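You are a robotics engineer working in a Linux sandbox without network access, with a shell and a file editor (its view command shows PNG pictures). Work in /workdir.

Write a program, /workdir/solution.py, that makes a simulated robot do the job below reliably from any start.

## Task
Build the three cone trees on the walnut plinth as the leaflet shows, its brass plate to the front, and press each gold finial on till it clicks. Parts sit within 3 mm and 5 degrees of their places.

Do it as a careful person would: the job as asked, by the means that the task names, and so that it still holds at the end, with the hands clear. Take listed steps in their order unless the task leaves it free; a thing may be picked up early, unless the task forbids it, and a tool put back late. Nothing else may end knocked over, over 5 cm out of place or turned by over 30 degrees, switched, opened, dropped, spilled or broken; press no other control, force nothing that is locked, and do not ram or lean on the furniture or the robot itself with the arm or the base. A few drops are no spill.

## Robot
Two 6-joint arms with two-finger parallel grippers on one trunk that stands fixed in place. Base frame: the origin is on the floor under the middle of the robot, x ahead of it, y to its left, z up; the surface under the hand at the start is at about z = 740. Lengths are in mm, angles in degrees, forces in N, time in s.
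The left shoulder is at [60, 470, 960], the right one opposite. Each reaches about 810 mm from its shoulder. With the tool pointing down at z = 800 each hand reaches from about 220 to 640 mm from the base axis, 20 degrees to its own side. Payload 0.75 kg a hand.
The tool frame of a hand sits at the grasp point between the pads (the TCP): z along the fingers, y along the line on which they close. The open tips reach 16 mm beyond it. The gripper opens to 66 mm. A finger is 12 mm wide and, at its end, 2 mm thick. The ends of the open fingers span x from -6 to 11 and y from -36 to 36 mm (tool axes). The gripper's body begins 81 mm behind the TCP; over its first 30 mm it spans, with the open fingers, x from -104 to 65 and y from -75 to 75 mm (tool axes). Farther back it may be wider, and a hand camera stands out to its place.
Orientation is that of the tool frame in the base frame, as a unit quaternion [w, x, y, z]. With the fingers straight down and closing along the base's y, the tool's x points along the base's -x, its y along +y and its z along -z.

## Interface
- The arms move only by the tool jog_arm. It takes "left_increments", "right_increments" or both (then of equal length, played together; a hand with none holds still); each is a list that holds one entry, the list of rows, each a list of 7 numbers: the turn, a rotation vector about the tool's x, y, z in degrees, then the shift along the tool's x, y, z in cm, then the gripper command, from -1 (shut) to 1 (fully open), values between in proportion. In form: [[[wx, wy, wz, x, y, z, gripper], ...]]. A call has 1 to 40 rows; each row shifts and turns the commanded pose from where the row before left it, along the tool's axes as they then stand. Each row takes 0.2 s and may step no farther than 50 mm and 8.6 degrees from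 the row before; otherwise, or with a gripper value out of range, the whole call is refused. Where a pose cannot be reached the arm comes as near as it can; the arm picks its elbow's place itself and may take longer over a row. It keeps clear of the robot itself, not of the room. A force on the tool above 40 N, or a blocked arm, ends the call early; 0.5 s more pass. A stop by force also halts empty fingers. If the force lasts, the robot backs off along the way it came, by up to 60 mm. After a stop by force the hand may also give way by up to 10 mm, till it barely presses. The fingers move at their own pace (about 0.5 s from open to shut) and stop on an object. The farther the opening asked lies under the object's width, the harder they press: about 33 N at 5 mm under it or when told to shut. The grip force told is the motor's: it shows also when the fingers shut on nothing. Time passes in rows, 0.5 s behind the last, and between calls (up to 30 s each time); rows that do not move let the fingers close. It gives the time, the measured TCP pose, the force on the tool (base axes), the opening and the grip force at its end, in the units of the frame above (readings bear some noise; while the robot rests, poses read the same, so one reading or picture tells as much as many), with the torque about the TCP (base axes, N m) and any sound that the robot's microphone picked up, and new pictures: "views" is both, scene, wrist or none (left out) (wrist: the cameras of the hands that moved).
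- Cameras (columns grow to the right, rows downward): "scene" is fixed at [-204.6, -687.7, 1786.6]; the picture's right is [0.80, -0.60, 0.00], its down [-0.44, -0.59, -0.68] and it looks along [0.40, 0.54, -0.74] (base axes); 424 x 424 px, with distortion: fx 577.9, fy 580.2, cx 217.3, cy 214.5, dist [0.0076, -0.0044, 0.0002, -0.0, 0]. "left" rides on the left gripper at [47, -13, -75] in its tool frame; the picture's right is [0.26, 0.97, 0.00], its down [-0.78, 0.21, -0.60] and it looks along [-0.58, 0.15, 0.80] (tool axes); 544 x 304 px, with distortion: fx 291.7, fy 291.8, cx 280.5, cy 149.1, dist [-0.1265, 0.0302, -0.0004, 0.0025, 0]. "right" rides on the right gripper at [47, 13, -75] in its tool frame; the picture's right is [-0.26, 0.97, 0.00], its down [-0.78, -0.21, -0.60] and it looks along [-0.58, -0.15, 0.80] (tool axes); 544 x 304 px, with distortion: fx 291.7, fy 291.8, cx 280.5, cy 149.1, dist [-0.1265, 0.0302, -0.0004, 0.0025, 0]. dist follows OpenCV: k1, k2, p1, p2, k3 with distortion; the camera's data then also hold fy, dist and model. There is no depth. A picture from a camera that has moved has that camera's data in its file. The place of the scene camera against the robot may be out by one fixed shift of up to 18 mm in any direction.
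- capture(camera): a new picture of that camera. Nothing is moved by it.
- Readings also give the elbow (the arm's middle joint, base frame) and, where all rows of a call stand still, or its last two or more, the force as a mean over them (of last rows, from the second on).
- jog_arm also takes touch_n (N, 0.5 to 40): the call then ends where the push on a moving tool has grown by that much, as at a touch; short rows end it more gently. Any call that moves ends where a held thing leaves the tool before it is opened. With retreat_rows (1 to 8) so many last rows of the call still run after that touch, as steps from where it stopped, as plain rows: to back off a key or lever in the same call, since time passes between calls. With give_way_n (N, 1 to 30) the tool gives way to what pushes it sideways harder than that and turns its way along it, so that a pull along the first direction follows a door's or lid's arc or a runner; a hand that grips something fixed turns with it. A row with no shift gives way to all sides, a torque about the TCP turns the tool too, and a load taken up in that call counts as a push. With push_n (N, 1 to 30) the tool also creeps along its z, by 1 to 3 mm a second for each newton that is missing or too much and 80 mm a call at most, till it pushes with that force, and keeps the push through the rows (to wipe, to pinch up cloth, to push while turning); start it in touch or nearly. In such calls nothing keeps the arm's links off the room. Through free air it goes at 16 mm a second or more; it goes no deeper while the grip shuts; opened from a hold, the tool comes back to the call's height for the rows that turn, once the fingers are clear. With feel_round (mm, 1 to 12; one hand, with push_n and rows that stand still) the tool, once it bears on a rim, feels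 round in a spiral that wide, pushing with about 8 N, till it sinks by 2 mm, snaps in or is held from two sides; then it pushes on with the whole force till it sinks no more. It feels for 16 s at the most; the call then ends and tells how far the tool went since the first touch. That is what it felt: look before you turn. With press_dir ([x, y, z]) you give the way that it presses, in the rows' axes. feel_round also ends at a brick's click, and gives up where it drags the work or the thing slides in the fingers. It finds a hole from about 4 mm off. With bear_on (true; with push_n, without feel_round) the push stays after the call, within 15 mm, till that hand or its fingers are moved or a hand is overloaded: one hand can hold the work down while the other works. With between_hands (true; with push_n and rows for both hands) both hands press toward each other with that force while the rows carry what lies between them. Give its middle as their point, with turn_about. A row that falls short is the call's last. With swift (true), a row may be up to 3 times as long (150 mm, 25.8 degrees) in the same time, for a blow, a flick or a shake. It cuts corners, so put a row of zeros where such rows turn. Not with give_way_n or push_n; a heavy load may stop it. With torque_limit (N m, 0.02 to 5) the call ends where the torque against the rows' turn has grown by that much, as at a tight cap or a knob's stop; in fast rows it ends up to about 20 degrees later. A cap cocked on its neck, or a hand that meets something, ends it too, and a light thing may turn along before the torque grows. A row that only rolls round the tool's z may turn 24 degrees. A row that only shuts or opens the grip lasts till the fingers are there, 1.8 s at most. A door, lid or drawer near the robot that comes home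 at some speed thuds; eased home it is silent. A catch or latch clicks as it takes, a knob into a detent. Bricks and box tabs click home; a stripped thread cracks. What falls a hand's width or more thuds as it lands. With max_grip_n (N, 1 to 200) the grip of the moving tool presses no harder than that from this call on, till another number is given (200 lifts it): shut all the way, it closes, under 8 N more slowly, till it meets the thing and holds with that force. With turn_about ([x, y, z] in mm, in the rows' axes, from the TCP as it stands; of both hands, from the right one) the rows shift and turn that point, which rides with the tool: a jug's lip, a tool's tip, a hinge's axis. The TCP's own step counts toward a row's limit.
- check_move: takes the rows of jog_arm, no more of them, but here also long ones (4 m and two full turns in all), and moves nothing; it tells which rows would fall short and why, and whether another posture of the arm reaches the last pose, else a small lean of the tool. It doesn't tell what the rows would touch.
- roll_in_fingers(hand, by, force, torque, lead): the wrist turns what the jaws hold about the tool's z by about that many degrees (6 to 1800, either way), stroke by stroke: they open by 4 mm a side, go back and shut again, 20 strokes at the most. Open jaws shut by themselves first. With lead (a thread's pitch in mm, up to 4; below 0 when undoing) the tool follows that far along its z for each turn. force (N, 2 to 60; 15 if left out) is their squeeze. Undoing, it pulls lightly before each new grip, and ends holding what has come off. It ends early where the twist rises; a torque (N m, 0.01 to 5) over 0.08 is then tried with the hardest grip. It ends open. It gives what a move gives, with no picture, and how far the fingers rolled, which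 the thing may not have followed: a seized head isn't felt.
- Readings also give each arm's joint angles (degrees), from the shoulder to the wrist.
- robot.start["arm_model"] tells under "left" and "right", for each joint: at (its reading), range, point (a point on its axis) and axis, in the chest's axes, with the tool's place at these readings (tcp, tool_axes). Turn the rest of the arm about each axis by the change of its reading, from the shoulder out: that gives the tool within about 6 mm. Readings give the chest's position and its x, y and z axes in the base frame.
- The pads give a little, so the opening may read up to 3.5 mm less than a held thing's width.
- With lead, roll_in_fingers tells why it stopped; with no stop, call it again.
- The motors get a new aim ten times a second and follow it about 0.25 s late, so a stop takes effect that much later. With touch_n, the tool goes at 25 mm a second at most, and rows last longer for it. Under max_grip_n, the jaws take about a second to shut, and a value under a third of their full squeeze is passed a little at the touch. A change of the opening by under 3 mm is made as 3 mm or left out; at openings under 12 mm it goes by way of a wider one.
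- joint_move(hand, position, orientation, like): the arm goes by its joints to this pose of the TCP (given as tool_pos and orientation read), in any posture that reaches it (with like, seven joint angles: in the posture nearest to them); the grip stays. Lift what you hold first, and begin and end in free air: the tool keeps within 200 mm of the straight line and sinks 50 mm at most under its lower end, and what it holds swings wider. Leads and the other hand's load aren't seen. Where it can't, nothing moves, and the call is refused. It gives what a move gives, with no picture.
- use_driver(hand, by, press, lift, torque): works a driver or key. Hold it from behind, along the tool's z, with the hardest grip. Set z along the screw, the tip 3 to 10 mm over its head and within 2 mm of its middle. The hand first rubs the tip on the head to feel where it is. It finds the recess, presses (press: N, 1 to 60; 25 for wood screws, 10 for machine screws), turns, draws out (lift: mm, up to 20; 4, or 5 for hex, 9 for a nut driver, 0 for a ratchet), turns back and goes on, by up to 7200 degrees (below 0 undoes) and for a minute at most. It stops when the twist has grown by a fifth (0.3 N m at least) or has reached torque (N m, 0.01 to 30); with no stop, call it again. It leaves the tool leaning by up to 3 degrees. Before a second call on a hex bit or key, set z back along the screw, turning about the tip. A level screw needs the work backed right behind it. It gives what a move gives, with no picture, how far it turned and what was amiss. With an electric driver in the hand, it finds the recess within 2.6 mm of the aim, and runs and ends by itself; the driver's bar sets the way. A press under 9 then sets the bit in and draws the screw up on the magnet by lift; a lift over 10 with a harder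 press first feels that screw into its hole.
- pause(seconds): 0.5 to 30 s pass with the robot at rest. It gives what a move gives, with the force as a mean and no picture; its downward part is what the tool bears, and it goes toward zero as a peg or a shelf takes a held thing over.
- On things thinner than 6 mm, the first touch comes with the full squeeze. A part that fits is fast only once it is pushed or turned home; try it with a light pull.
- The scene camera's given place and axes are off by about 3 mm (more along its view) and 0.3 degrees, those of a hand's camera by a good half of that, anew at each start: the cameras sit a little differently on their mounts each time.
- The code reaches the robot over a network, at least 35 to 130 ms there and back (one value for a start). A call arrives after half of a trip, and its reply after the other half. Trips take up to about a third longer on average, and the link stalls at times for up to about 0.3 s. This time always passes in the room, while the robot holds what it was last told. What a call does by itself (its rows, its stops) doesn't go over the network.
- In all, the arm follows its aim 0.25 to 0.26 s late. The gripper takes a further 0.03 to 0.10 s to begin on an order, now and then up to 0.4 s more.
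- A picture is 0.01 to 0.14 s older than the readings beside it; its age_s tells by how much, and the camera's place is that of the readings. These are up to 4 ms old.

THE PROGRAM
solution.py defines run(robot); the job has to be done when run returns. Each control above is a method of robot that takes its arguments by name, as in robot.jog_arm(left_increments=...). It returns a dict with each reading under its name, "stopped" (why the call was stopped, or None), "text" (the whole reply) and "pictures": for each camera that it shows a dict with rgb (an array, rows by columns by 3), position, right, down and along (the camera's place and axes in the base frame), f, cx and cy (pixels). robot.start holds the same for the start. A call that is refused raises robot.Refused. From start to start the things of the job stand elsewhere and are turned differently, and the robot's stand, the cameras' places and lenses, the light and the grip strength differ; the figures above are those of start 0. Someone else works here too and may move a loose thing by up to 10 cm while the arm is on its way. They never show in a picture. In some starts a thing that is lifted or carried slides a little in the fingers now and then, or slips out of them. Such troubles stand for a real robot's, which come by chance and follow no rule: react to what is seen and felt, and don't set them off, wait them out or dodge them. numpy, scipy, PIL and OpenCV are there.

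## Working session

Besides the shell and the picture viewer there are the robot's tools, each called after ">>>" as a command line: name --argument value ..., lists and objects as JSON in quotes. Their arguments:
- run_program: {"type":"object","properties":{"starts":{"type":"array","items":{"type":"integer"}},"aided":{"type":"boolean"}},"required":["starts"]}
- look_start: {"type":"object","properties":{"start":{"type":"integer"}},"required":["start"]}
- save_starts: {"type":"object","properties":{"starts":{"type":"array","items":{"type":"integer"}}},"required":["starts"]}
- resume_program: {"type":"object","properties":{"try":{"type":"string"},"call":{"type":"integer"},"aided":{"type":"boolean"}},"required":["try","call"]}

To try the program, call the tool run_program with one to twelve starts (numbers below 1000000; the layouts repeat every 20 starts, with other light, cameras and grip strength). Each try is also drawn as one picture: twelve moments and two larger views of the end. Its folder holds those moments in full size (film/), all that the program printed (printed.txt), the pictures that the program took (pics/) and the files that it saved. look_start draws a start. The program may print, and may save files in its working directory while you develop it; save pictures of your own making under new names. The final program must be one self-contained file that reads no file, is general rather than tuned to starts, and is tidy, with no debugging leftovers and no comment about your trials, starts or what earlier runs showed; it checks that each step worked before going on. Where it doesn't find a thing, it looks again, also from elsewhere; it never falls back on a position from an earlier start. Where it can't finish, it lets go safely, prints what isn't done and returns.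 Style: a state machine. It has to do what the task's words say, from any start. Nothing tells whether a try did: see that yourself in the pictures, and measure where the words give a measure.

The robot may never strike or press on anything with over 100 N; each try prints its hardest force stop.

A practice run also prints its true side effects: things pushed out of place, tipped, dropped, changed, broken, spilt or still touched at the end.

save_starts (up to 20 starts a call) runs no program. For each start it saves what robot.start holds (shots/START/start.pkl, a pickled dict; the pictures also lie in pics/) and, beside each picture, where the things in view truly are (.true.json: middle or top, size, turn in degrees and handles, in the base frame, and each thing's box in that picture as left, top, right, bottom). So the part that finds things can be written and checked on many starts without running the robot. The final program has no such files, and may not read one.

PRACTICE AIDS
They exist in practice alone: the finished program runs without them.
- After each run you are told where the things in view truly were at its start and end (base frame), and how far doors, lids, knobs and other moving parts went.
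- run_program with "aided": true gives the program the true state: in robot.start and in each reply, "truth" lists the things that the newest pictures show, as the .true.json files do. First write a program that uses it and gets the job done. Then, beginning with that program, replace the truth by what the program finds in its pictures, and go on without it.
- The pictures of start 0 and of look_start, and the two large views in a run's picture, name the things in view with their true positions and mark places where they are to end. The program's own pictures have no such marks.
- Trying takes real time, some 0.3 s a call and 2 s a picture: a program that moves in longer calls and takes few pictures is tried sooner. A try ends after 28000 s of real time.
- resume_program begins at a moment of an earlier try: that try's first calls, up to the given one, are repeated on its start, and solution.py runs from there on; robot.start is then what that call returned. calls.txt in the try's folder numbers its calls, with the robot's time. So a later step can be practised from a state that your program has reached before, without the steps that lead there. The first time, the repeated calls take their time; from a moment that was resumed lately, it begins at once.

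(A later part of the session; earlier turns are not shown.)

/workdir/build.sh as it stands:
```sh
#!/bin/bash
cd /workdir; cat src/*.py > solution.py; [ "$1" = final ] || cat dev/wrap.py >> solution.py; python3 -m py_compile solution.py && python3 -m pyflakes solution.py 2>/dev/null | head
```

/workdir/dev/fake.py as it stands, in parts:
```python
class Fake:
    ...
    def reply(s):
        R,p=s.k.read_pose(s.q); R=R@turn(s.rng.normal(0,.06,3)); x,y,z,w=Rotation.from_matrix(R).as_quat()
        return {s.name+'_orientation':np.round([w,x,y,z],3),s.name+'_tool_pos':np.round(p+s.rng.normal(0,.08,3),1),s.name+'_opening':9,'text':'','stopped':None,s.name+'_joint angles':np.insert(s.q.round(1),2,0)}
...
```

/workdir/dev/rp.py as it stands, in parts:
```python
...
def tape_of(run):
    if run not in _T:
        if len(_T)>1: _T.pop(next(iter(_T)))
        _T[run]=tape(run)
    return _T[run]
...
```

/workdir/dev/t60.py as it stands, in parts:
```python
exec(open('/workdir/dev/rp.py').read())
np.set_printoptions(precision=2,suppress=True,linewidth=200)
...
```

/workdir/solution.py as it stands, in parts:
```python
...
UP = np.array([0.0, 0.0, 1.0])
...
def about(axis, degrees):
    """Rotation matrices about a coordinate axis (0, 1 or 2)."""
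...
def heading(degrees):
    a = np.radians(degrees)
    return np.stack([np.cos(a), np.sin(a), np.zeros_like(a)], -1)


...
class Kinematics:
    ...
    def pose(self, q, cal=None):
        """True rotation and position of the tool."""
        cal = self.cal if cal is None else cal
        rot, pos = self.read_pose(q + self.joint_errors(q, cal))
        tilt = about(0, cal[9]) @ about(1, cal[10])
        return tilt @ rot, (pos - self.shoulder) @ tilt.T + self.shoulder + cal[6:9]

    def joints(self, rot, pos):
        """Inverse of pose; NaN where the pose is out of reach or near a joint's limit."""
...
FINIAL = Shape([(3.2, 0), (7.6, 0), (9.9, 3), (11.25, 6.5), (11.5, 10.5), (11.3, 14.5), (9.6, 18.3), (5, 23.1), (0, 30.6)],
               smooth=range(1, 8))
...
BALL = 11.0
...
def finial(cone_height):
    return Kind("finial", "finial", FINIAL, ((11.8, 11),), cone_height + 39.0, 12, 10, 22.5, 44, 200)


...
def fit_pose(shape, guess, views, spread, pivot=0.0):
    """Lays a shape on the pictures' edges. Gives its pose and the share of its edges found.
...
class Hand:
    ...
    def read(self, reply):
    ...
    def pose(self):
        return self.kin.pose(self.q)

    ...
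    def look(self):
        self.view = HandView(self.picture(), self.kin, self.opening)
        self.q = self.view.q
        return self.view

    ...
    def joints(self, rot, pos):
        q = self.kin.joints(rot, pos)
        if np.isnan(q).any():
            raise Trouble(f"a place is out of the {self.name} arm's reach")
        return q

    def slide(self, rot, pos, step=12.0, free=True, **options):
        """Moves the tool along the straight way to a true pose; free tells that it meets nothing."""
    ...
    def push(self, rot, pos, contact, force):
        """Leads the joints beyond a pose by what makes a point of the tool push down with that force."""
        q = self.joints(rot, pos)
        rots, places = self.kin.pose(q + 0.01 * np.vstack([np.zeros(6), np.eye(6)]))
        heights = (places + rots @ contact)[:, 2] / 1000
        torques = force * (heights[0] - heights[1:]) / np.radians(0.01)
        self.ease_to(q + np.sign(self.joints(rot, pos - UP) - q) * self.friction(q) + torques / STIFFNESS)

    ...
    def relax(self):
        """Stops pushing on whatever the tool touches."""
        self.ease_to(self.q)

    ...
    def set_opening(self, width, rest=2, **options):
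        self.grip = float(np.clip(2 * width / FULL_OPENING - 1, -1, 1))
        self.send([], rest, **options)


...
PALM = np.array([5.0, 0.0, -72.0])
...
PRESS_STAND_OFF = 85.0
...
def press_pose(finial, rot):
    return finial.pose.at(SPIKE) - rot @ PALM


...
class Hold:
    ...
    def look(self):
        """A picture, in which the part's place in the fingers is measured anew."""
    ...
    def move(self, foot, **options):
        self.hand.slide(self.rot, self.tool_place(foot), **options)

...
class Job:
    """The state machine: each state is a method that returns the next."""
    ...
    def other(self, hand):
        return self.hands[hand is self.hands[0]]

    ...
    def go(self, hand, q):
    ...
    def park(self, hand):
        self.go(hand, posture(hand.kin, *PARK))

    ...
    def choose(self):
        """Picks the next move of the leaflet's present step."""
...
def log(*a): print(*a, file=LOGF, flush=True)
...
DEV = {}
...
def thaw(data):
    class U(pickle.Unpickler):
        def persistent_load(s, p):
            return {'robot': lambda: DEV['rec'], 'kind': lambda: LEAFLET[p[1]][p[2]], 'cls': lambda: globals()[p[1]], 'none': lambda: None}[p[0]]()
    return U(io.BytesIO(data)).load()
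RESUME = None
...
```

View /workdir/tmp/a.png

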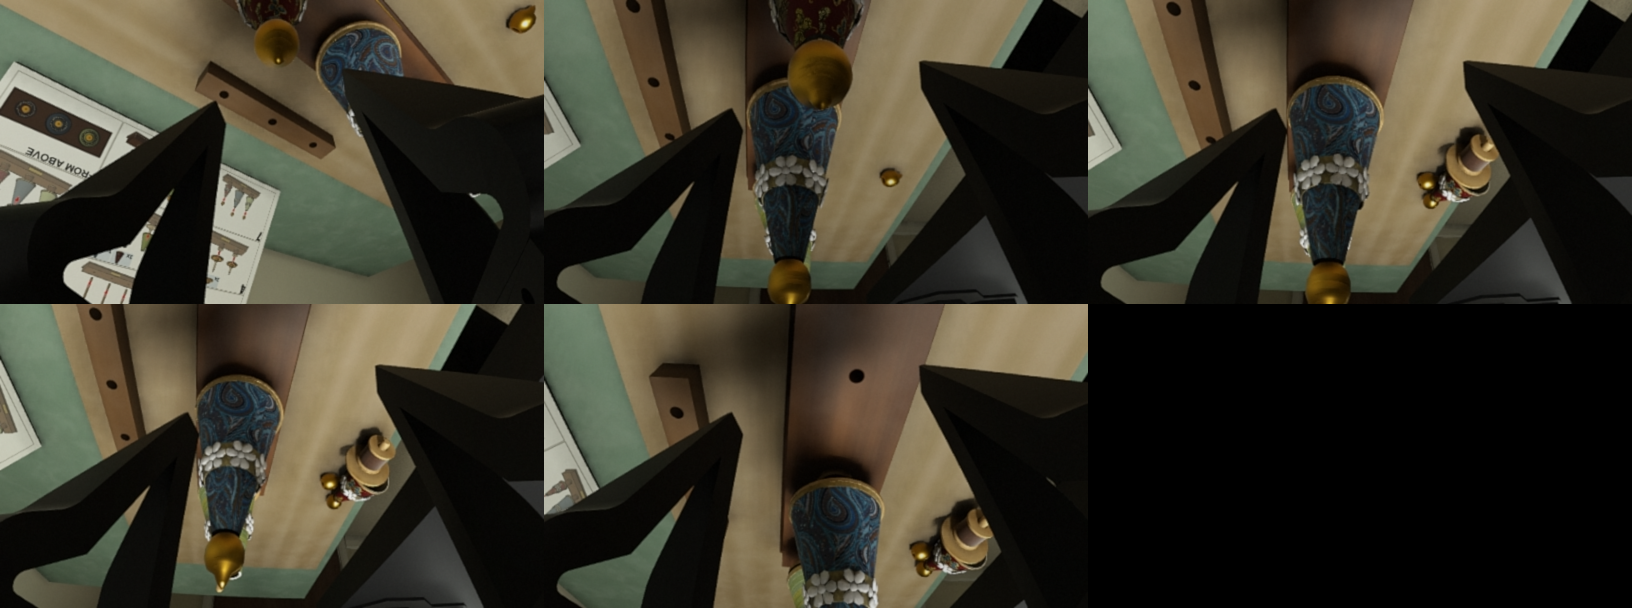

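```bash
cd /workdir && grep -n -B3 "thud" runs/0*/log.txt | grep -v "   go " | cut -c1-200 | head -120; cat resume.sh; cat dev/wrap.py
```

```text
runs/006_start0/log.txt-38-   down t 132.5 [-7.07  0.22 -8.35] F [ 0.09 -0.07 10.58] o 8.8 33.0  ['the right tool went since the first touch: [-2.4, -1.4, -4.0]']
runs/006_start0/log.txt-39-   feel t 149.4 [ -9.02  -1.71 -13.2 ] F [-1.04 -0.94 11.29] o 8.5 32.6  ['the right tool went since the first touch: [-2.1, -1.8, -4.9]']
runs/006_start0/log.txt-40-   truth [('short rod', [350.0, -113.0, 847.0], 17)]
runs/006_start0/log.txt:41:open t 150.7 [-10.31  -2.85 -18.77] F [-0.12 -1.31  4.07] o 34.5 0.1  ['heard: thud']
--
runs/008_start0/log.txt-60-push 32 [50.55 40.23 -4.67] [ -4.7 -19.9  15.3] ['stops so far: 1, the hardest at 40 N']
runs/008_start0/log.txt-61-push 35 [57.1  44.96 -7.06] [ -3.1 -13.6  10.8] ['stops so far: 1, the hardest at 40 N']
runs/008_start0/log.txt-62-   truth [('short rod', [423.0, -75.0, 841.0], 30)]
runs/008_start0/log.txt:63:open t 345.4 [54.09 38.84 -5.28] F [ -2.46 -10.99  -4.61] o 29.5 0.0  ['heard: thud', 'stops so far: 1, the hardest at 40 N']
--
runs/009_start0/log.txt-50-39 [ 2.2 -0.2] [3.4 0.4 5.1] [ 2.1 -1.  -0.6] [ 2.1  0.  -1.7] [ 3.2  1.6 -1.6] [ 3.7  1.8 -1.8] [-3.3 -3.6  9.5]
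runs/009_start0/log.txt-51-   truth [('short rod', [366.0, -114.0, 847.0], 19)]
runs/009_start0/log.txt-52-   truth [('short rod', [364.0, -116.0, 851.0], 20)]
runs/009_start0/log.txt:53:open t 294.0 [ 2.2 -1.2  3.1] F [-1.3 -2.5 -0.8] o 29.5 0.1  ['heard: thud']
--
runs/023_start44/log.txt-730-      push 22.5 z 917.0 [-1.4 -1.  -0.3] [-3.6 -6.2 31.7] 18.2
runs/023_start44/log.txt-731-      push 24.0 z 916.2 [-1.5 -0.5 -0.7] [-12.1 -22.   30. ] 18.5
runs/023_start44/log.txt-732-      push 25.5 z 915.3 [-0.7 -0.7 -0.9] [-2.5 -4.  33.9] 18.5
runs/023_start44/log.txt:733:      !! 1121 stopped in row 1 (right hand): the force on the tool passed its limit at 200 N (the readings are from after the stop); the commanded pose is now the measured
--
runs/023_start45/log.txt-422-   TROUBLE 710 a move was refused: row 6 steps farther than a row can; nothing moved
runs/023_start45/log.txt-423-[710 t1046 c73] recover
runs/023_start45/log.txt-424-[711 t1048 c73] survey
runs/023_start45/log.txt:425:      !! 712 stopped in row 11 (right hand): the held thing left the tool; the commanded pose is now the measured one ['heard: thud']
--
runs/024_start43/log.txt-277-[615 t744 c29] carry
runs/024_start43/log.txt-278-   held 616 [2.6 0.3 8.1] lean 44.3 side 0.1 sup 0.71 open 30.3 mid [ 462.  -265.5  843.1] T[456.0, -265.0, 843.0] 0
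runs/024_start43/log.txt-279-[616 t744 c29] mate
runs/024_start43/log.txt:280:      !! 617 stopped in row 32 (right hand): the held thing left the tool; the commanded pose is now the measured one ['heard: thud']
--
runs/024_start48/log.txt-580-[988 t1301 c54] press
runs/024_start48/log.txt-582-      push 1.5 z 975.0 [-0.2 -0.1 -1.3] [ 0.6 -0.7  3.6] 13.0
runs/024_start48/log.txt:583:      !! 996 None ['heard: thud']
runs/024_start48/log.txt-584-      push 3.0 z 968.5 [-2.8 -1.3 -6.4] [-4.2 -6.4  0. ] 12.5
runs/024_start48/log.txt:585:      !! 997 None ['heard: thud']
--
runs/024_start52/log.txt-331-[710 t865 c35] carry
runs/024_start52/log.txt-332-   held 711 [2.6 0.4 7.3] lean 34.9 side -0.6 sup 0.88 open 31.5 mid [ 354.  -263.8  840.8] T[355.0, -265.0, 840.0] 0
runs/024_start52/log.txt-333-[711 t865 c35] mate
runs/024_start52/log.txt:334:      !! 712 stopped in row 20 (right hand): the held thing left the tool; the commanded pose is now the measured one ['heard: thud']
--
runs/025_start41/log.txt-33-   held 83 [3.7 0.8 8.4] lean 25.4 side -0.2 sup 0.71 open 49.9 mid [358.6  95.8 923.1] T[352.0, 95.0, 923.0] 10
runs/025_start41/log.txt-34-   DROP [358.3  97.6 913.5] 10.801643661582348
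runs/025_start41/log.txt:35:      !! 84 None ['heard: thud']
--
runs/025_start41/log.txt-68-   held 127 [ 1.3 -0.7  6. ] lean 34.8 side -0.3 sup 0.87 open 8.6 mid [ 436.1 -240.7  961.4] T[425.0, -243.0, 962.0] 9
runs/025_start41/log.txt-69-   DROP [ 440.7 -227.4  866.7] 8.454472514111059
runs/025_start41/log.txt:70:      !! 128 None ['heard: thud']
--
runs/025_start41/log.txt-80-   held 140 [ 2.3 -0.8 10.5] lean 25.3 side -0.2 sup 0.60 open 21.1 mid [378.6  -6.  947.7] T[483.0, -479.0, 757.0] 90
runs/025_start41/log.txt-81-   DROP [380.7  -0.2 933.7] 23.631532364591965
runs/025_start41/log.txt:82:      !! 141 None ['heard: thud']
--
runs/025_start41/log.txt-97-   held 158 [4.6 0.9 7.7] lean 25.5 side -0.3 sup 0.76 open 49.7 mid [459.9 322.1 965.7] T[455.0, 321.0, 965.0] 8
runs/025_start41/log.txt-98-   DROP [460.6 321.1 955.9] 7.566433597241775
runs/025_start41/log.txt:99:      !! 159 None ['heard: thud']
--
runs/025_start41/log.txt-110-   held 172 [3.  0.9 8.3] lean 26.2 side -0.0 sup 0.52 open 19.5 mid [284.6  20.5 875.6] T[277.0, 20.0, 874.0] 21
runs/025_start41/log.txt-111-   DROP [287.9  20.8 866.2] 19.41536550644821
runs/025_start41/log.txt:112:      !! 173 None ['heard: thud']
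--
runs/025_start42/log.txt-56-   held 112 [-3.6  0.6  1.7] lean 24.1 side 0.7 sup 0.77 open 31.7 mid [409.  230.9 967.7] T[403.0, 230.0, 967.0] 23
runs/025_start42/log.txt-57-   DROP [412.3 225.  952. ] 23.277874202553186
runs/025_start42/log.txt:58:      !! 113 None ['heard: thud']
--
runs/025_start42/log.txt-68-   held 129 [2.1 0.4 5.5] lean 34.1 side 0.7 sup 0.92 open 8.6 mid [ 422.1   83.7 1050.2] T[416.0, 83.0, 1049.0] 15
runs/025_start42/log.txt-69-   DROP [425.5  62.1 957. ] 13.218228044482535
runs/025_start42/log.txt:70:      !! 130 None ['heard: thud, thud']
--
runs/025_start42/log.txt-81-   held 143 [ 3.2 -0.2  9.7] lean 24.4 side -0.1 sup 0.60 open 21.2 mid [409.9 -93.3 883.3] T[476.0, -414.0, 757.0] 90
runs/025_start42/log.txt-82-   DROP [411.6 -93.5 868.1] 6.555600229558848
runs/025_start42/log.txt:83:      !! 144 None ['heard: thud']
--
runs/025_start42/log.txt-98-   held 161 [3.1 0.2 8.6] lean 25.2 side -0.0 sup 0.84 open 49.3 mid [475.1 158.4 901.1] T[471.0, 156.0, 902.0] 6
runs/025_start42/log.txt-99-   DROP [474.8 159.5 891.3] 6.819405927687711
runs/025_start42/log.txt:100:      !! 162 None ['heard: thud']
--
runs/025_start42/log.txt-126-   held 192 [ 2.5 -0.3  8.1] lean 24.2 side 0.3 sup 0.78 open 30.6 mid [468.4  -5.6 940.4] T[463.0, -10.0, 941.0] 6
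runs/025_start42/log.txt-127-   DROP [466.   -9.3 890.6] 5.029902222845431
runs/025_start42/log.txt:128:      !! 193 None ['heard: thud']
--
runs/025_start43/log.txt-16-   held 64 [-1.6 -0.4 10.3] lean 23.2 side -0.3 sup 0.64 open 28.9 mid [374.1  58.9 933.8] T[368.0, 52.0, 937.0] 8
runs/025_start43/log.txt-17-   DROP [373.1  52.1 874.2] 6.6290702232943
runs/025_start43/log.txt:18:      !! 65 None ['heard: thud']
--
runs/025_start43/log.txt-33-   held 82 [2.5 0.4 8.5] lean 25.3 side 0.3 sup 0.72 open 49.2 mid [342.   80.2 889.4] T[338.0, 79.0, 890.0] 13
runs/025_start43/log.txt-34-   DROP [339.9  80.7 879.8] 12.974390892183195
runs/025_start43/log.txt:35:      !! 83 None ['heard: thud']
--
runs/025_start43/log.txt-46-   held 96 [2.5 0.8 9.1] lean 25.3 side 0.3 sup 0.56 open 20.7 mid [467.8 222.9 930.2] T[463.0, 222.0, 930.0] 19
runs/025_start43/log.txt-47-   DROP [470.  220.7 920.7] 18.420664212449292
runs/025_start43/log.txt:48:      !! 97 None ['heard: thud']
--
runs/025_start43/log.txt-58-   held 109 [2.3 1.  8.1] lean 25.0 side 0.4 sup 0.72 open 31.4 mid [466.5   9.  966. ] T[461.0, 8.0, 966.0] 2
runs/025_start43/log.txt-59-   DROP [466.9   9.  948.9] 1.5515637750562812
runs/025_start43/log.txt:60:      !! 110 None ['heard: thud']
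--
runs/025_start43/log.txt-70-   held 127 [1.7 0.9 5.6] lean 34.4 side 0.6 sup 0.90 open 8.5 mid [477.5 122.4 974.1] T[472.0, 122.0, 974.0] 11
runs/025_start43/log.txt-71-   DROP [478.1 105.  880. ] 10.500597024418337
runs/025_start43/log.txt:72:      !! 128 None ['heard: thud']
--
runs/025_start43/log.txt-83-   held 141 [2.6 0.1 8.9] lean 25.3 side -0.0 sup 0.67 open 21.1 mid [ 395.5 -170.7  952. ] T[389.0, -171.0, 952.0] 11
runs/025_start43/log.txt-84-   DROP [ 392.5 -171.3  937. ] 11.3376344625583
runs/025_start43/log.txt:85:      !! 142 None ['heard: thud']
--
runs/025_start43/log.txt-100-   held 160 [3.6 0.4 9.8] lean 24.9 side 0.2 sup 0.81 open 48.5 mid [405.  109.8 901.3] T[402.0, 108.0, 901.0] 12
runs/025_start43/log.txt-101-   DROP [403.2 111.  891.7] 12.836316879279902
runs/025_start43/log.txt:102:      !! 161 None ['heard: thud']
--
runs/025_start43/log.txt-112-   held 173 [3.7 0.6 7.9] lean 25.8 side 0.3 sup 0.64 open 20.7 mid [439.5  -3.  966.6] T[434.0, -5.0, 965.0] 4
runs/025_start43/log.txt-113-   DROP [439.5  -2.2 956.6] 4.897053394085896
runs/025_start43/log.txt:114:      !! 174 None ['heard: thud']
--
runs/025_start43/log.txt-130-   held 191 [-1.3 -0.6 11.9] lean 22.1 side -0.5 sup 0.75 open 28.1 mid [263.   14.8 921.3] T[249.0, 12.0, 919.0] 31
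runs/025_start43/log.txt-131-   DROP [289.1  23.1 879.5] 33.243927051439776
runs/025_start43/log.txt:132:      !! 192 None ['heard: thud']
--
runs/025_start44/log.txt-17-   held 65 [3.5 0.1 7.4] lean 24.7 side -0.1 sup 0.73 open 30.4 mid [ 349.9 -118.8  959.5] T[352.0, -124.0, 960.0] 11
runs/025_start44/log.txt-18-   DROP [ 345.  -128.5  900.5] 10.44025659070137
runs/025_start44/log.txt:19:      !! 66 None ['heard: thud']
#!/bin/bash
# resume.sh RUN CALL : builds a solution.py that goes on from that run's state at that call
cd /workdir; ./build.sh
python3 -c "
import glob,zlib,base64
d=open(glob.glob('runs/$1*/state_$2.pkl')[0],'rb').read()
open('solution.py','a').write('RESUME = ($2, %r)\n'%base64.b64encode(zlib.compress(d)))"


# ===== development wrapper (not part of the final program)
import pickle, time, traceback, sys
np.set_printoptions(precision=1, suppress=True, linewidth=170)
LOGF = None
def log(*a): print(*a, file=LOGF, flush=True)
class Recorder:
    def __init__(s, robot):
        s.robot, s.start, s.Refused, s.n, s.t = robot, robot.start, robot.Refused, 0, 0
        s.f = open('tape0000.pkl', 'wb'); pickle.dump(dict(robot.start), s.f); s.truth = []
    def __getattr__(s, name):
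        def call(**k):
            r = getattr(s.robot, name)(**k); s.n += 1; s.t = r.get('t', s.t)
            if s.f.tell() > 33e6: s.f = open('tape%04d.pkl' % s.n, 'wb')
            pickle.dump((name, k, dict(r)), s.f); s.f.flush()
            if name == 'capture': s.truth = r.get('truth') or []
            odd = [l for l in r['text'].split('\n') if l.startswith('heard') or 'reach' in l]
            if r.get('stopped') or odd: log('      !!', s.n, r.get('stopped'), odd)
            return r
        return call
DEV = {}
def wrap(owner, name, after=None, before=None):
    fn = getattr(owner, name) if not isinstance(owner, dict) else owner[name]
    def w(*a, **k):
        if before: before(*a, **k)
        r = fn(*a, **k)
        if after: after(r, *a, **k)
        return r
    w.__name__ = name
    if isinstance(owner, dict): owner[name] = w
    else: setattr(owner, name, w)
def tilt(p): return angle_between(p.axis, UP)
def near_truth(name, P):
    T = [t for t in DEV['rec'].truth if name.split()[-1] in t['name']]
    if not T: return ''
    t = min(T, key=lambda t: np.linalg.norm(np.array(t['centre']) - P)); return f"T{t['centre']} {t['tilt']}"
def instrument():
    rec = lambda: DEV['rec']
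    for n in [n for n in ('calibrate survey choose approach grasp carry sight mate leave release recover finish press inspect straighten').split() if hasattr(Job, n)]:
        wrap(Job, n, before=lambda j, n=n: log(f'[{rec().n} t{rec().t:.0f} c{time.process_time():.0f}] {n}'))
    def chosen(r, j):
        m = j.move
        if m: log('   ==', m.hand.name, ('press ' if r.__name__ == 'press' else '') + m.part.kind.name, m.part.pose.foot, 'tilt %.0f' % tilt(m.part.pose), '->', m.tree, m.rest and (m.rest.foot, m.rest.axis), 'lean %.0f' % angle_between(-m.rot[:, 2], m.part.pose.axis), 'q', m.hand.kin.joints(m.rot, grip_pose(j.scene, m.part, m.rot)[0]))
    wrap(Job, 'choose', after=chosen, before=lambda j: open('state_%d.pkl' % rec().n, 'wb').write(freeze(j)))
    def stock(r, s, plan, held=None): log('   stock', len(s.loose), [(p.kind.name.split()[0][:5], *p.pose.foot.round().astype(int).tolist(), round(tilt(p.pose))) for p in s.loose], 'holes', s.holes.ravel())
    wrap(Scene, 'take_stock', after=stock)
    wrap(Job, 'review', before=lambda j: j.tours and log('   REVIEW', *[(p.middle() - h)[:2] for h, t in zip(j.scene.holes, j.scene.trees) for p in (t[3], t[5])]))
    wrap(Job, 'plan_nudge', after=lambda m, j, tree, part: log('   NUDGE', m.hand.name, part.kind.name, tree, 'lean %.0f' % angle_between(-m.rot[:, 2], UP)))
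    FITS = open('fits.pkl', 'wb')
    wrap(HandView, '__init__', after=lambda r, v, *a: setattr(v, 'n', rec().n))
    def record(who, r, shape, guess, views, spread, pivot):
        name = next((k.name for st in LEAFLET for k in st if k.shape is shape), None) or next(k for k, v in globals().items() if v is shape)
        vs = [(v.n, v.rot, v.eye, [(a, b, [x.corners.astype('f4') for x in c]) for a, b, c in v.screens], v.tool) for v in views]
        pickle.dump(dict(who=who, name=name, n=rec().n, guess=(guess.foot, guess.axis), spread=spread, pivot=pivot, views=vs, pose=(r[0].foot, r[0].axis), support=r[1], truth=rec().truth), FITS); FITS.flush()
    def fitted(r, shape, guess, views, spread, pivot=0.0):
        who = sys._getframe(2).f_code.co_name
        if who == 'look' and spread is IN_HAND: record(who, r, shape, guess, views, spread, pivot)
        if who in ('resting_pose', 'find_rods', '<listcomp>', '<genexpr>', 'look', 'fit_finial', 'find_fallen'): return
        record(who, r, shape, guess, views, spread, pivot)
        log('   fit', who, 'd', r[0].at(pivot) - guess.at(pivot), 'foot', r[0].foot, 'tilt %.1f sup %.2f' % (tilt(r[0]), r[1]), near_truth(DEV['job'].move.part.kind.name, r[0].foot) if DEV['job'].move else '')
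    wrap(globals(), 'fit_pose', after=fitted)
    def looked(r, h):
        p = h.load.pose; log('   held', rec().n, p.at(h.kind.grip), 'lean %.1f side %.1f sup %.2f' % (np.degrees(np.arctan2(-p.axis[0], -p.axis[2])), np.degrees(p.axis[1]), h.support), 'open', h.hand.opening, 'mid', h.pose().at(h.kind.shape.height / 2), near_truth(h.kind.name, h.pose().foot))
    wrap(Hold, 'look', after=looked)
    def held(r, h, hand, part): log('   grip', h.gripped.at(h.kind.grip), 'lean %.1f' % np.degrees(np.arctan2(-h.gripped.axis[0], -h.gripped.axis[2])), 'open', hand.opening, 'y off %.1f' % part.pose.within(*hand.pose()).at(h.kind.grip)[1])
    wrap(Hold, '__init__', after=held)
    def moved(r, h, foot, **k): DEV.setdefault('mv', []).append((foot[2], h.pose().foot - foot))
    wrap(Hold, 'move', after=moved)
    def flush(tag):
        def f(r, h, *a, **k): log('     ', tag, rec().n, r if r is not None else '', ' '.join('%.0f:(%.1f %.1f %.1f)' % (z, *e) for z, e in DEV.pop('mv', [])))
        return f
    wrap(Hold, 'sink', after=flush('sink')); wrap(Hold, 'centre', after=flush('centre'))
    wrap(globals(), 'collar_on', after=lambda r, cone, views: log('   collar', r and (r.foot - cone.top())[2]))
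    def pushed(r, hand, rot, pos, contact, force): log('      push', force, 'z %.1f' % (hand.pose()[1] + hand.pose()[0] @ contact)[2], hand.pose()[1] + hand.pose()[0] @ contact - pos - rot @ contact, np.array(hand.reply[hand.name + '_force']), hand.opening)
    wrap(Hand, 'push', after=pushed)
    def travelled(r, hand, corners, *a, **k):
        if DEV['job'].scene: log('      go', hand.name, len(corners), hand.q, 'miss', hand.pose()[1] - hand.kin.pose(corners[-1])[1])
    wrap(Hand, 'travel', after=travelled)
    wrap(Scene, 'sits', after=lambda r, s, tree, part, views: log('   book', tree, part.kind.name, r, len(views)))
    wrap(Trouble, '__init__', before=lambda s, *a: log('   TROUBLE', rec().n, *a))
    wrap(Job, '__init__', before=lambda j, r: DEV.update(job=j))
import io, base64, zlib
def freeze(job):
    class P(pickle.Pickler):
        def persistent_id(s, o):
            if o is DEV['rec']: return ('robot',)
            if isinstance(o, Kind): return ('kind',) + next((i, k) for i, st in enumerate(LEAFLET) for k, x in enumerate(st) if x is o)
            if isinstance(o, type) and o.__name__ in ('Job Hand Kinematics Scene Block Part Pose Move').split(): return ('cls', o.__name__)
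            if isinstance(o, dict) and 'text' in o or isinstance(o, View): return ('none',)
    f = io.BytesIO(); d = {k: v for k, v in job.__dict__.items() if k not in ('move', 'hold')}; P(f).dump(d); return f.getvalue()
def thaw(data):
    class U(pickle.Unpickler):
        def persistent_load(s, p):
            return {'robot': lambda: DEV['rec'], 'kind': lambda: LEAFLET[p[1]][p[2]], 'cls': lambda: globals()[p[1]], 'none': lambda: None}[p[0]]()
    return U(io.BytesIO(data)).load()
RESUME = None
def real_run(robot):
    job = Job(robot)
    if RESUME:
        job.__dict__.update(thaw(zlib.decompress(base64.b64decode(RESUME[1])))); robot.n = RESUME[0]
        for h in job.hands: h.read(robot.start) if h.name + '_opening' in robot.start else None; h.look()
        job.calibrate = job.choose
    job.run()
def run(robot):
    global LOGF
    LOGF = open('log.txt', 'w'); DEV['rec'] = Recorder(robot); instrument()
    try: real_run(DEV['rec'])
    except Exception:
        log(traceback.format_exc()); print(traceback.format_exc()[-200:])
    s = DEV['job'].scene
    print('built', [len(t) for t in s.trees] if s else None, 'calls', DEV['rec'].n, 'cpu %.0f' % time.process_time(), 'MB', __import__('resource').getrusage(0).ru_maxrss // 1024)
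```

```bash
cd /workdir; grep -c "thud" runs/02[36-9]*/log.txt runs/03*/log.txt | grep -v ":0"; sed -n 715,745p runs/023_start44/log.txt | cut -c1-260; grep -h "heard" runs/02[346789]*/log.txt runs/03*/log.txt | sed 's/.*heard/heard/' | sort | uniq -c; cat src/37_parts.py
```

```text
runs/023_start44/log.txt:1
runs/023_start45/log.txt:1
runs/026_start45/log.txt:2
runs/031_start100/log.txt:1
runs/031_start106/log.txt:2
      sink 1096 False 792:(-0.5 0.2 -2.1) 931:(0.8 0.0 -6.0) 928:(-0.2 0.9 -2.9) 926:(-0.0 0.6 -0.5) 923:(0.6 0.8 2.5) 920:(1.7 0.9 4.4) 919:(0.2 0.1 5.7) 918:(0.4 1.0 5.7)
      sink 1104 True 926:(-0.6 -2.6 -1.3) 931:(-1.3 -2.4 -6.8) 928:(-0.9 -2.3 -3.4) 926:(-0.1 -1.6 -1.6) 922:(0.6 1.7 2.5) 919:(1.4 0.0 3.9) 917:(0.9 0.2 3.7) 916:(-0.4 0.8 -0.4)
      push 3.0 z 933.2 [-0.3  0.1 -1. ] [ 4.5  8.4 13.2] 21.1
      push 4.5 z 932.6 [-0.4 -0.4 -0.6] [ 2.7  4.2 12.4] 21.1
      push 6.0 z 927.5 [-1.6 -1.3 -5.1] [ 1.7  3.6 14.8] 20.8
      push 7.5 z 925.4 [-2.1 -0.6 -2.1] [ 3.3  4.1 17.7] 20.8
      push 9.0 z 919.5 [-2.4 -1.7 -5.9] [ 2.4  4.9 19.5] 18.5
      push 10.5 z 919.6 [-1.3 -0.4  0.1] [ 3.9  6.7 23.1] 18.2
      push 12.0 z 919.2 [-1.1 -0.3 -0.4] [-0.7 -4.1 20.2] 18.2
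      push 13.5 z 918.8 [-1.5 -0.9 -0.4] [-3.2 -6.7 21.9] 18.2
      push 15.0 z 918.1 [-1.4 -1.3 -0.7] [ -4.3 -10.4  22.8] 18.2
      push 16.5 z 917.9 [-1.4 -1.4 -0.2] [-3.3 -6.6 24.7] 18.2
      push 18.0 z 917.6 [-1.4 -1.4 -0.2] [-5.5 -8.2 27.2] 18.2
      push 19.5 z 917.5 [-1.8 -1.6 -0.1] [ -8.8 -19.2  26.6] 18.2
      push 21.0 z 917.3 [-1.7 -1.5 -0.3] [-10.7 -21.3  27. ] 18.2
      push 22.5 z 917.0 [-1.4 -1.  -0.3] [-3.6 -6.2 31.7] 18.2
      push 24.0 z 916.2 [-1.5 -0.5 -0.7] [-12.1 -22.   30. ] 18.5
      push 25.5 z 915.3 [-0.7 -0.7 -0.9] [-2.5 -4.  33.9] 18.5
      !! 1121 stopped in row 1 (right hand): the force on the tool passed its limit at 200 N (the readings are from after the stop); the commanded pose is now the measured one ['heard: thud, thud']
   TROUBLE 1121 the right arm stopped early: stopped in row 1 (right hand): the force on the tool passed its limit at 200 N (the readings are from after the stop); the commanded pose is now the measured one
[1121 t1624 c95] recover
[1135 t1638 c95] leave
   TROUBLE 1135 a move was refused: row 9 steps farther than a row can; nothing moved
[1135 t1638 c95] recover
[1136 t1640 c95] leave
   TROUBLE 1136 a move was refused: row 9 steps farther than a row can; nothing moved
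[1136 t1640 c95] recover
[1137 t1642 c95] leave
   TROUBLE 1137 a move was refused: row 9 steps farther than a row can; nothing moved
     51 heard: snap']
      9 heard: thud']
      2 heard: thud, thud']


# ----------------------------------------------------------------------------- the parts

TENON_LENGTH = 11.2


def rod_shape(length):
    shoulder = length - TENON_LENGTH
    return Shape([(0, 0), (3.7, 0), (4.95, 1.3), (4.95, shoulder - 0.9), (4.05, shoulder), (2.95, shoulder),
                  (2.95, length - 1.2), (1.7, length), (0, length)], smooth=(1, 2, 4, 6))


def disc_shape(radius):
    return Shape([(5.5, 0), (radius, 0), (radius, 3.2), (radius - 6.5, 3.2), (radius - 6.5, 8), (11, 8), (11, 20),
                  (5.5, 20)])


def cone_shape(radius, height):
    return Shape([(radius - 2, 0), (radius, 0), (8.4, height + 0.9), (6.5, height + 0.9)])


SPOOL = Shape([(5.5, 0.8), (16.8, 0), (16.8, 3.1), (15, 4.8), (15, 29.8), (16.8, 31.5), (16.8, 34.6), (5.5, 33.7)])
COLLAR = Shape([(21.2, 3.2), (22, 3.2), (25.3, 7), (22, 17), (18, 19)], ragged=(2, 3))
FINIAL = Shape([(3.2, 0), (7.6, 0), (9.9, 3), (11.25, 6.5), (11.5, 10.5), (11.3, 14.5), (9.6, 18.3), (5, 23.1), (0, 30.6)],
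               smooth=range(1, 8))
HOLE = Shape([(0, 0), (5.4, 0), (0, 0.01)])
TENON = Shape([(0, 0), (2.95, 0), (2.95, 10), (1.7, TENON_LENGTH), (0, TENON_LENGTH)], smooth=(2,))
ROD_TOP = rod_shape(60)
PLINTH_FACE = Oblong(89.3, 319.2)
BALL = 11.0
BALL_SHAPE = Shape([(11.3 * np.sin(a), BALL - BALL * np.cos(a)) for a in np.linspace(0, np.pi, 9)], smooth=range(9))


@dataclasses.dataclass(eq=False)
class Kind:
    """What a part looks like, how it is held and how high above the plinth its foot belongs."""

    name: str
    role: str
    shape: Shape
    rings: tuple
    seat: float
    grip: float
    depth: float
    width: float
    opening: float
    force: float
    taper: float = 0.0

    def lying(self, spot, azimuth):
        """The pose of such a part on its side, with its middle over a spot on the floor."""
        axis = unit(heading(azimuth) - self.taper * UP)
        foot = spot - self.shape.height / 2 * axis * [1, 1, 0]
        return Pose(foot + self.shape.radius / np.hypot(1, self.taper) * UP, axis)


def rod(name, length):
    return Kind(name, "rod", rod_shape(length), (), -22.0, max(44, length - 132), 7, 9.9, 32, 200)


def disc(name, radius):
    return Kind(name, "disc", disc_shape(radius), ((radius, 3), (11, 20), (5.3, 20)), 34.0, 19.5, 9, 22, 42, 200)


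def cone(name, radius, height):
    rings = ((radius, 3), (8.5, height), (6.5, height))
    return Kind(name, "cone", cone_shape(radius, height), rings, 37.2, height - 22, 8, 31.5, 52, 19, 0.235)


def collar(cone_height):
    return Kind("collar", "collar", COLLAR, ((19, 20), (25, 3)), cone_height - 21.3, 12, 9, 50.5, 66, 25)


def finial(cone_height):
    return Kind("finial", "finial", FINIAL, ((11.8, 11),), cone_height + 39.0, 12, 10, 22.5, 44, 200)


SPOOL_KIND = Kind("spool", "spool", SPOOL, ((17, 34), (5.3, 34)), 0.0, 32, 8, 34, 54, 200)
# The leaflet: its steps in order, each with the trees from the robot's right to its left.
LEAFLET = [
    [rod("short rod", 151.5), rod("long rod", 191.5), rod("medium rod", 171.5)],
    [SPOOL_KIND] * 3,
    [disc("small disc", 29), disc("large disc", 39), disc("medium disc", 34)],
    [cone("brocade cone", 27.5, 80), cone("paisley cone", 37.5, 120), cone("striped cone", 32.5, 100)],
    [collar(80), collar(120), collar(100)],
    [finial(80), finial(120), finial(100)],
]


class Part:
    def __init__(self, kind, pose):
        self.kind, self.pose = kind, pose

    def stands(self):
        return self.pose.axis[2] > 0.7

    def middle(self):
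        return self.pose.at(self.kind.shape.height / 2)

    def top(self):
        return self.pose.at(self.kind.shape.height)

    def surface(self):
        return self.kind.shape.surface() @ frame_of(self.pose.axis).T + self.pose.foot

    def bounds(self):
        ends = np.array([self.pose.foot, self.top()])
        girth = self.kind.shape.radius * np.sqrt(np.maximum(1 - self.pose.axis ** 2, 0))
        return ends.min(0) - girth, ends.max(0) + girth

    def distance(self, points):
        offsets = points - self.pose.foot
        height = offsets @ self.pose.axis
        radius = np.sqrt(np.maximum((offsets ** 2).sum(-1) - height ** 2, 0))
        return self.kind.shape.distance(radius, height)


class Block:
    """A box that the hands keep away from."""

    def __init__(self, middle, size, rot=np.eye(3)):
        self.middle, self.half, self.rot = np.array(middle, float), np.array(size) / 2, rot

    def bounds(self):
        reach = np.abs(self.rot) @ self.half
        return self.middle - reach, self.middle + reach

    def beyond(self, points):
        """How far points lie outside each pair of faces."""
        return np.abs((points - self.middle) @ self.rot) - self.half

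    def distance(self, points):
        return np.linalg.norm(np.maximum(self.beyond(points), 0), axis=-1)
```

```bash
cd /workdir && cat > dev/mkreplay.py <<'EOF'
exec(open('/workdir/dev/rp.py').read())
import sys
run,a,b=sys.argv[1],int(sys.argv[2]),int(sys.argv[3])
T=tape_of(run)
print('CALLS =',repr([(T[n][0],T[n][1]) for n in range(a+1,b+1)]))
EOF
cat > dev/expP.py <<'EOF'
def real_run(robot):
    robot.n = 826
    for name, args in CALLS:
        r = getattr(robot, name)(**args)
        if name != 'capture': log(robot.n, r['t'], r['left_tool_pos'], r['left_force'])
    for i in range(6):
        r = robot.pause(seconds=5); log(robot.n, r['t'], r['left_tool_pos'], r['left_force'])
    DEV['job'] = type('J', (), dict(scene=None))
EOF
./build.sh; python3 dev/mkreplay.py 031_start106 826 838 >> solution.py; cat dev/expP.py >> solution.py
```

```text
(no output)
```

>>> resume_program --try "031_start106" --call 826 --aided true

```text
start 106: the program ran to its end; ended at 1116 s after 18 calls; force stops 0; side effects: tr bead1 is still touched; picture: runs/032_start106/film.png
truly, at the start (base frame, mm): medium rod middle [540.0, -80.0, 832.0], turned -90.0 degrees; wooden spool middle [280.0, 90.0, 763.0], turned -90.0 degrees; medium disc middle [290.0, 235.0, 756.0], turned -90.0 degrees; striped tree cone middle [405.0, -265.0, 796.0], turned -90.0 degrees; daisy collar middle [473.0, 381.0, 756.0], turned 92.0 degrees; long rod middle [540.0, 60.0, 842.0], turned -90.0 degrees; wooden spool middle [523.0, -137.0, 763.0], turned -9.0 degrees; large disc middle [555.0, 226.0, 756.0], turned -167.0 degrees; paisley tree cone middle [525.0, -265.0, 806.0], turned -20.0 degrees; daisy collar middle [393.0, 419.0, 756.0], turned 45.0 degrees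; short rod middle [540.0, -10.0, 822.0], turned -90.0 degrees; wooden spool middle [505.0, -56.0, 763.0], turned 89.0 degrees; small disc middle [443.0, 215.0, 756.0], turned -99.0 degrees; brocade tree cone middle [290.0, -265.0, 786.0], turned 50.0 degrees; daisy collar middle [305.0, 360.0, 756.0], turned -90.0 degrees; gold finial middle [495.0, -380.0, 761.0], turned -90.0 degrees
truly, at the end (base frame, mm): medium disc middle [407.0, 93.0, 818.0], turned -145.0 degrees; striped tree cone middle [408.0, 92.0, 861.0], turned -138.0 degrees; daisy collar middle [405.0, -12.0, 882.0], turned 13.0 degrees; long rod middle [406.0, -11.0, 848.0], turned -79.0 degrees; wooden spool middle [406.0, 94.0, 791.0], turned -48.0 degrees; large disc middle [406.0, -11.0, 818.0], turned 152.0 degrees; paisley tree cone middle [405.0, -12.0, 871.0], turned -20.0 degrees; daisy collar middle [408.0, 92.0, 863.0], turned -21.0 degrees; short rod middle [405.0, -115.0, 828.0], turned -79.0 degrees; wooden spool middle [405.0, -115.0, 791.0], turned 100.0 degrees; small disc middle [405.0, -115.0, 818.0], turned -10.0 degrees; brocade tree cone middle [404.0, -115.0, 851.0], turned 9.0 degrees; daisy collar middle [404.0, -115.0, 843.0], turned 156.0 degrees; gold finial middle [495.0, -380.0, 761.0], turned -90.0 degrees; gold finial middle [410.0, 89.0, 928.0], turned 156.0 degrees; gold finial middle [315.0, -380.0, 761.0], turned -90.0 degrees
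built None calls 844 cpu 2 MB 100
```

```bash
cd /workdir; cat runs/032_start106/log.txt
```

```text
827 1069.5 [277.0, 468.4, 1068.2] [5.6, 1.5, 1.7]
828 1073.7 [405.7, 95.5, 942.1] [-9.3, 9.9, -2.7]
829 1074.7 [405.7, 95.5, 942.1] [-9.5, 9.7, -2.7]
831 1076.6 [409.6, 95.2, 878.3] [1.7, -1.3, 3.4]
832 1077.3 [408.4, 93.3, 873.6] [1.7, 0.0, 3.9]
833 1078.1 [408.2, 93.0, 872.9] [-1.9, 3.1, 1.8]
834 1079.1 [406.9, 93.5, 867.8] [0.9, -1.4, 3.4]
835 1079.9 [406.9, 92.7, 864.6] [4.2, -3.9, 14.0]
836 1080.7 [405.8, 93.0, 864.7] [0.9, -2.0, 13.7]
837 1081.4 [406.2, 92.6, 864.4] [-0.8, -0.3, 13.8]
838 1082.2 [405.7, 92.6, 864.2] [-3.6, 2.5, 15.6]
839 1087.8 [405.6, 92.7, 864.2] [-2.5, 3.1, 15.6]
840 1093.3 [405.6, 92.6, 864.2] [-2.9, 2.4, 15.4]
841 1098.9 [405.6, 92.6, 864.2] [-2.4, 2.1, 14.9]
842 1104.5 [405.6, 92.6, 864.2] [-3.0, 3.0, 15.2]
843 1110.1 [405.6, 92.6, 864.2] [-1.4, 2.9, 14.7]
844 1115.6 [405.6, 92.6, 864.2] [-3.1, 2.1, 15.3]
```

```bash
cd /workdir && cat > dev/expP.py <<'EOF'
def setup(robot):
    job = Job(robot)
    job.__dict__.update(thaw(zlib.decompress(base64.b64decode(RESUME[1])))); robot.n = RESUME[0]
    for h in job.hands: h.read(robot.start) if h.name + '_opening' in robot.start else None; h.look()
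    job.choose()
    return job
def thuds(hand): return hand.reply['text'].count('thud')
def real_run(robot):
    job = setup(robot); move = job.move; hand, finial, rot = move.hand, move.part, move.rot; eye = job.other(hand)
    job.park(eye)
    job.go(hand, hand.joints(rot, press_pose(finial, rot) - PRESS_STAND_OFF * rot[:, 2])); hand.set_opening(66)
    finial.pose, support = fit_pose(FINIAL, finial.pose, [hand.look()], (2.5, 2.5, 1, 1, 1, 0), BALL)
    place = press_pose(finial, rot)
    for above in (10, 6, 3): hand.slide(rot, place + above * UP)
    for f in (2, 4, 6): hand.push(rot, place * [1, 1, 0] + hand.pose()[1] * UP, PALM, f)
    for radius in (1.5, 3, 4.5):
        for a in range(0, 720, 45):
            log('CIRCLE', radius, a)
            hand.push(rot, place * [1, 1, 0] + radius * heading(a) + hand.pose()[1] * UP, PALM, 6)
            if hand.clicked: log('CLICKED')
    for a in (5, 10, 5, 0, -5, -10, -5, 0) * 2:
        log('SPIN', a); r = about(2, a) @ rot
        hand.push(r, (place + rot @ PALM - r @ PALM) * [1, 1, 0] + hand.pose()[1] * UP, PALM, 6)
    for k in range(10):
        for f in (0, 4, 8, 4): 
            log('CYCLE', k); hand.push(rot, place * [1, 1, 0] + hand.pose()[1] * UP, PALM, f)
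    hand.relax()
EOF
./resume.sh 031_start106 826; cat dev/expP.py >> solution.py
```

```text
(no output)
```

>>> resume_program --try "031_start106" --call 826 --aided true

```text
start 106: the program ran to its end; ended at 1171 s after 117 calls; force stops 0; side effects: tr bead1 is still touched; picture: runs/033_start106/film.png
truly, at the start (base frame, mm): medium rod middle [540.0, -80.0, 832.0], turned -90.0 degrees; wooden spool middle [280.0, 90.0, 763.0], turned -90.0 degrees; medium disc middle [290.0, 235.0, 756.0], turned -90.0 degrees; striped tree cone middle [405.0, -265.0, 796.0], turned -90.0 degrees; daisy collar middle [473.0, 381.0, 756.0], turned 92.0 degrees; long rod middle [540.0, 60.0, 842.0], turned -90.0 degrees; wooden spool middle [523.0, -137.0, 763.0], turned -9.0 degrees; large disc middle [555.0, 226.0, 756.0], turned -167.0 degrees; paisley tree cone middle [525.0, -265.0, 806.0], turned -20.0 degrees; daisy collar middle [393.0, 419.0, 756.0], turned 45.0 degrees; short rod middle [540.0, -10.0, 822.0], turned -90.0 degrees; wooden spool middle [505.0, -56.0, 763.0], turned 89.0 degrees; small disc middle [443.0, 215.0, 756.0], turned -99.0 degrees; brocade tree cone middle [290.0, -265.0, 786.0], turned 50.0 degrees; daisy collar middle [305.0, 360.0, 756.0], turned -90.0 degrees; gold finial middle [495.0, -380.0, 761.0], turned -90.0 degrees
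truly, at the end (base frame, mm): medium disc middle [406.0, 93.0, 818.0], turned -143.0 degrees; striped tree cone middle [405.0, 91.0, 861.0], turned -135.0 degrees; daisy collar middle [405.0, -12.0, 883.0], turned 13.0 degrees; long rod middle [406.0, -11.0, 848.0], turned -79.0 degrees; wooden spool middle [406.0, 93.0, 791.0], turned -46.0 degrees; large disc middle [406.0, -11.0, 818.0], turned 152.0 degrees; paisley tree cone middle [405.0, -12.0, 871.0], turned -20.0 degrees; daisy collar middle [405.0, 91.0, 863.0], turned -19.0 degrees; short rod middle [405.0, -115.0, 828.0], turned -79.0 degrees; wooden spool middle [405.0, -116.0, 791.0], turned 100.0 degrees; small disc middle [405.0, -115.0, 818.0], turned -10.0 degrees; brocade tree cone middle [405.0, -115.0, 851.0], turned 9.0 degrees; daisy collar middle [405.0, -115.0, 843.0], turned 156.0 degrees; gold finial middle [495.0, -380.0, 761.0], turned -90.0 degrees; gold finial middle [406.0, 88.0, 927.0], turned 149.0 degrees; gold finial middle [315.0, -380.0, 761.0], turned -90.0 degrees
built [5, 5, 6] calls 943 cpu 2 MB 250
```

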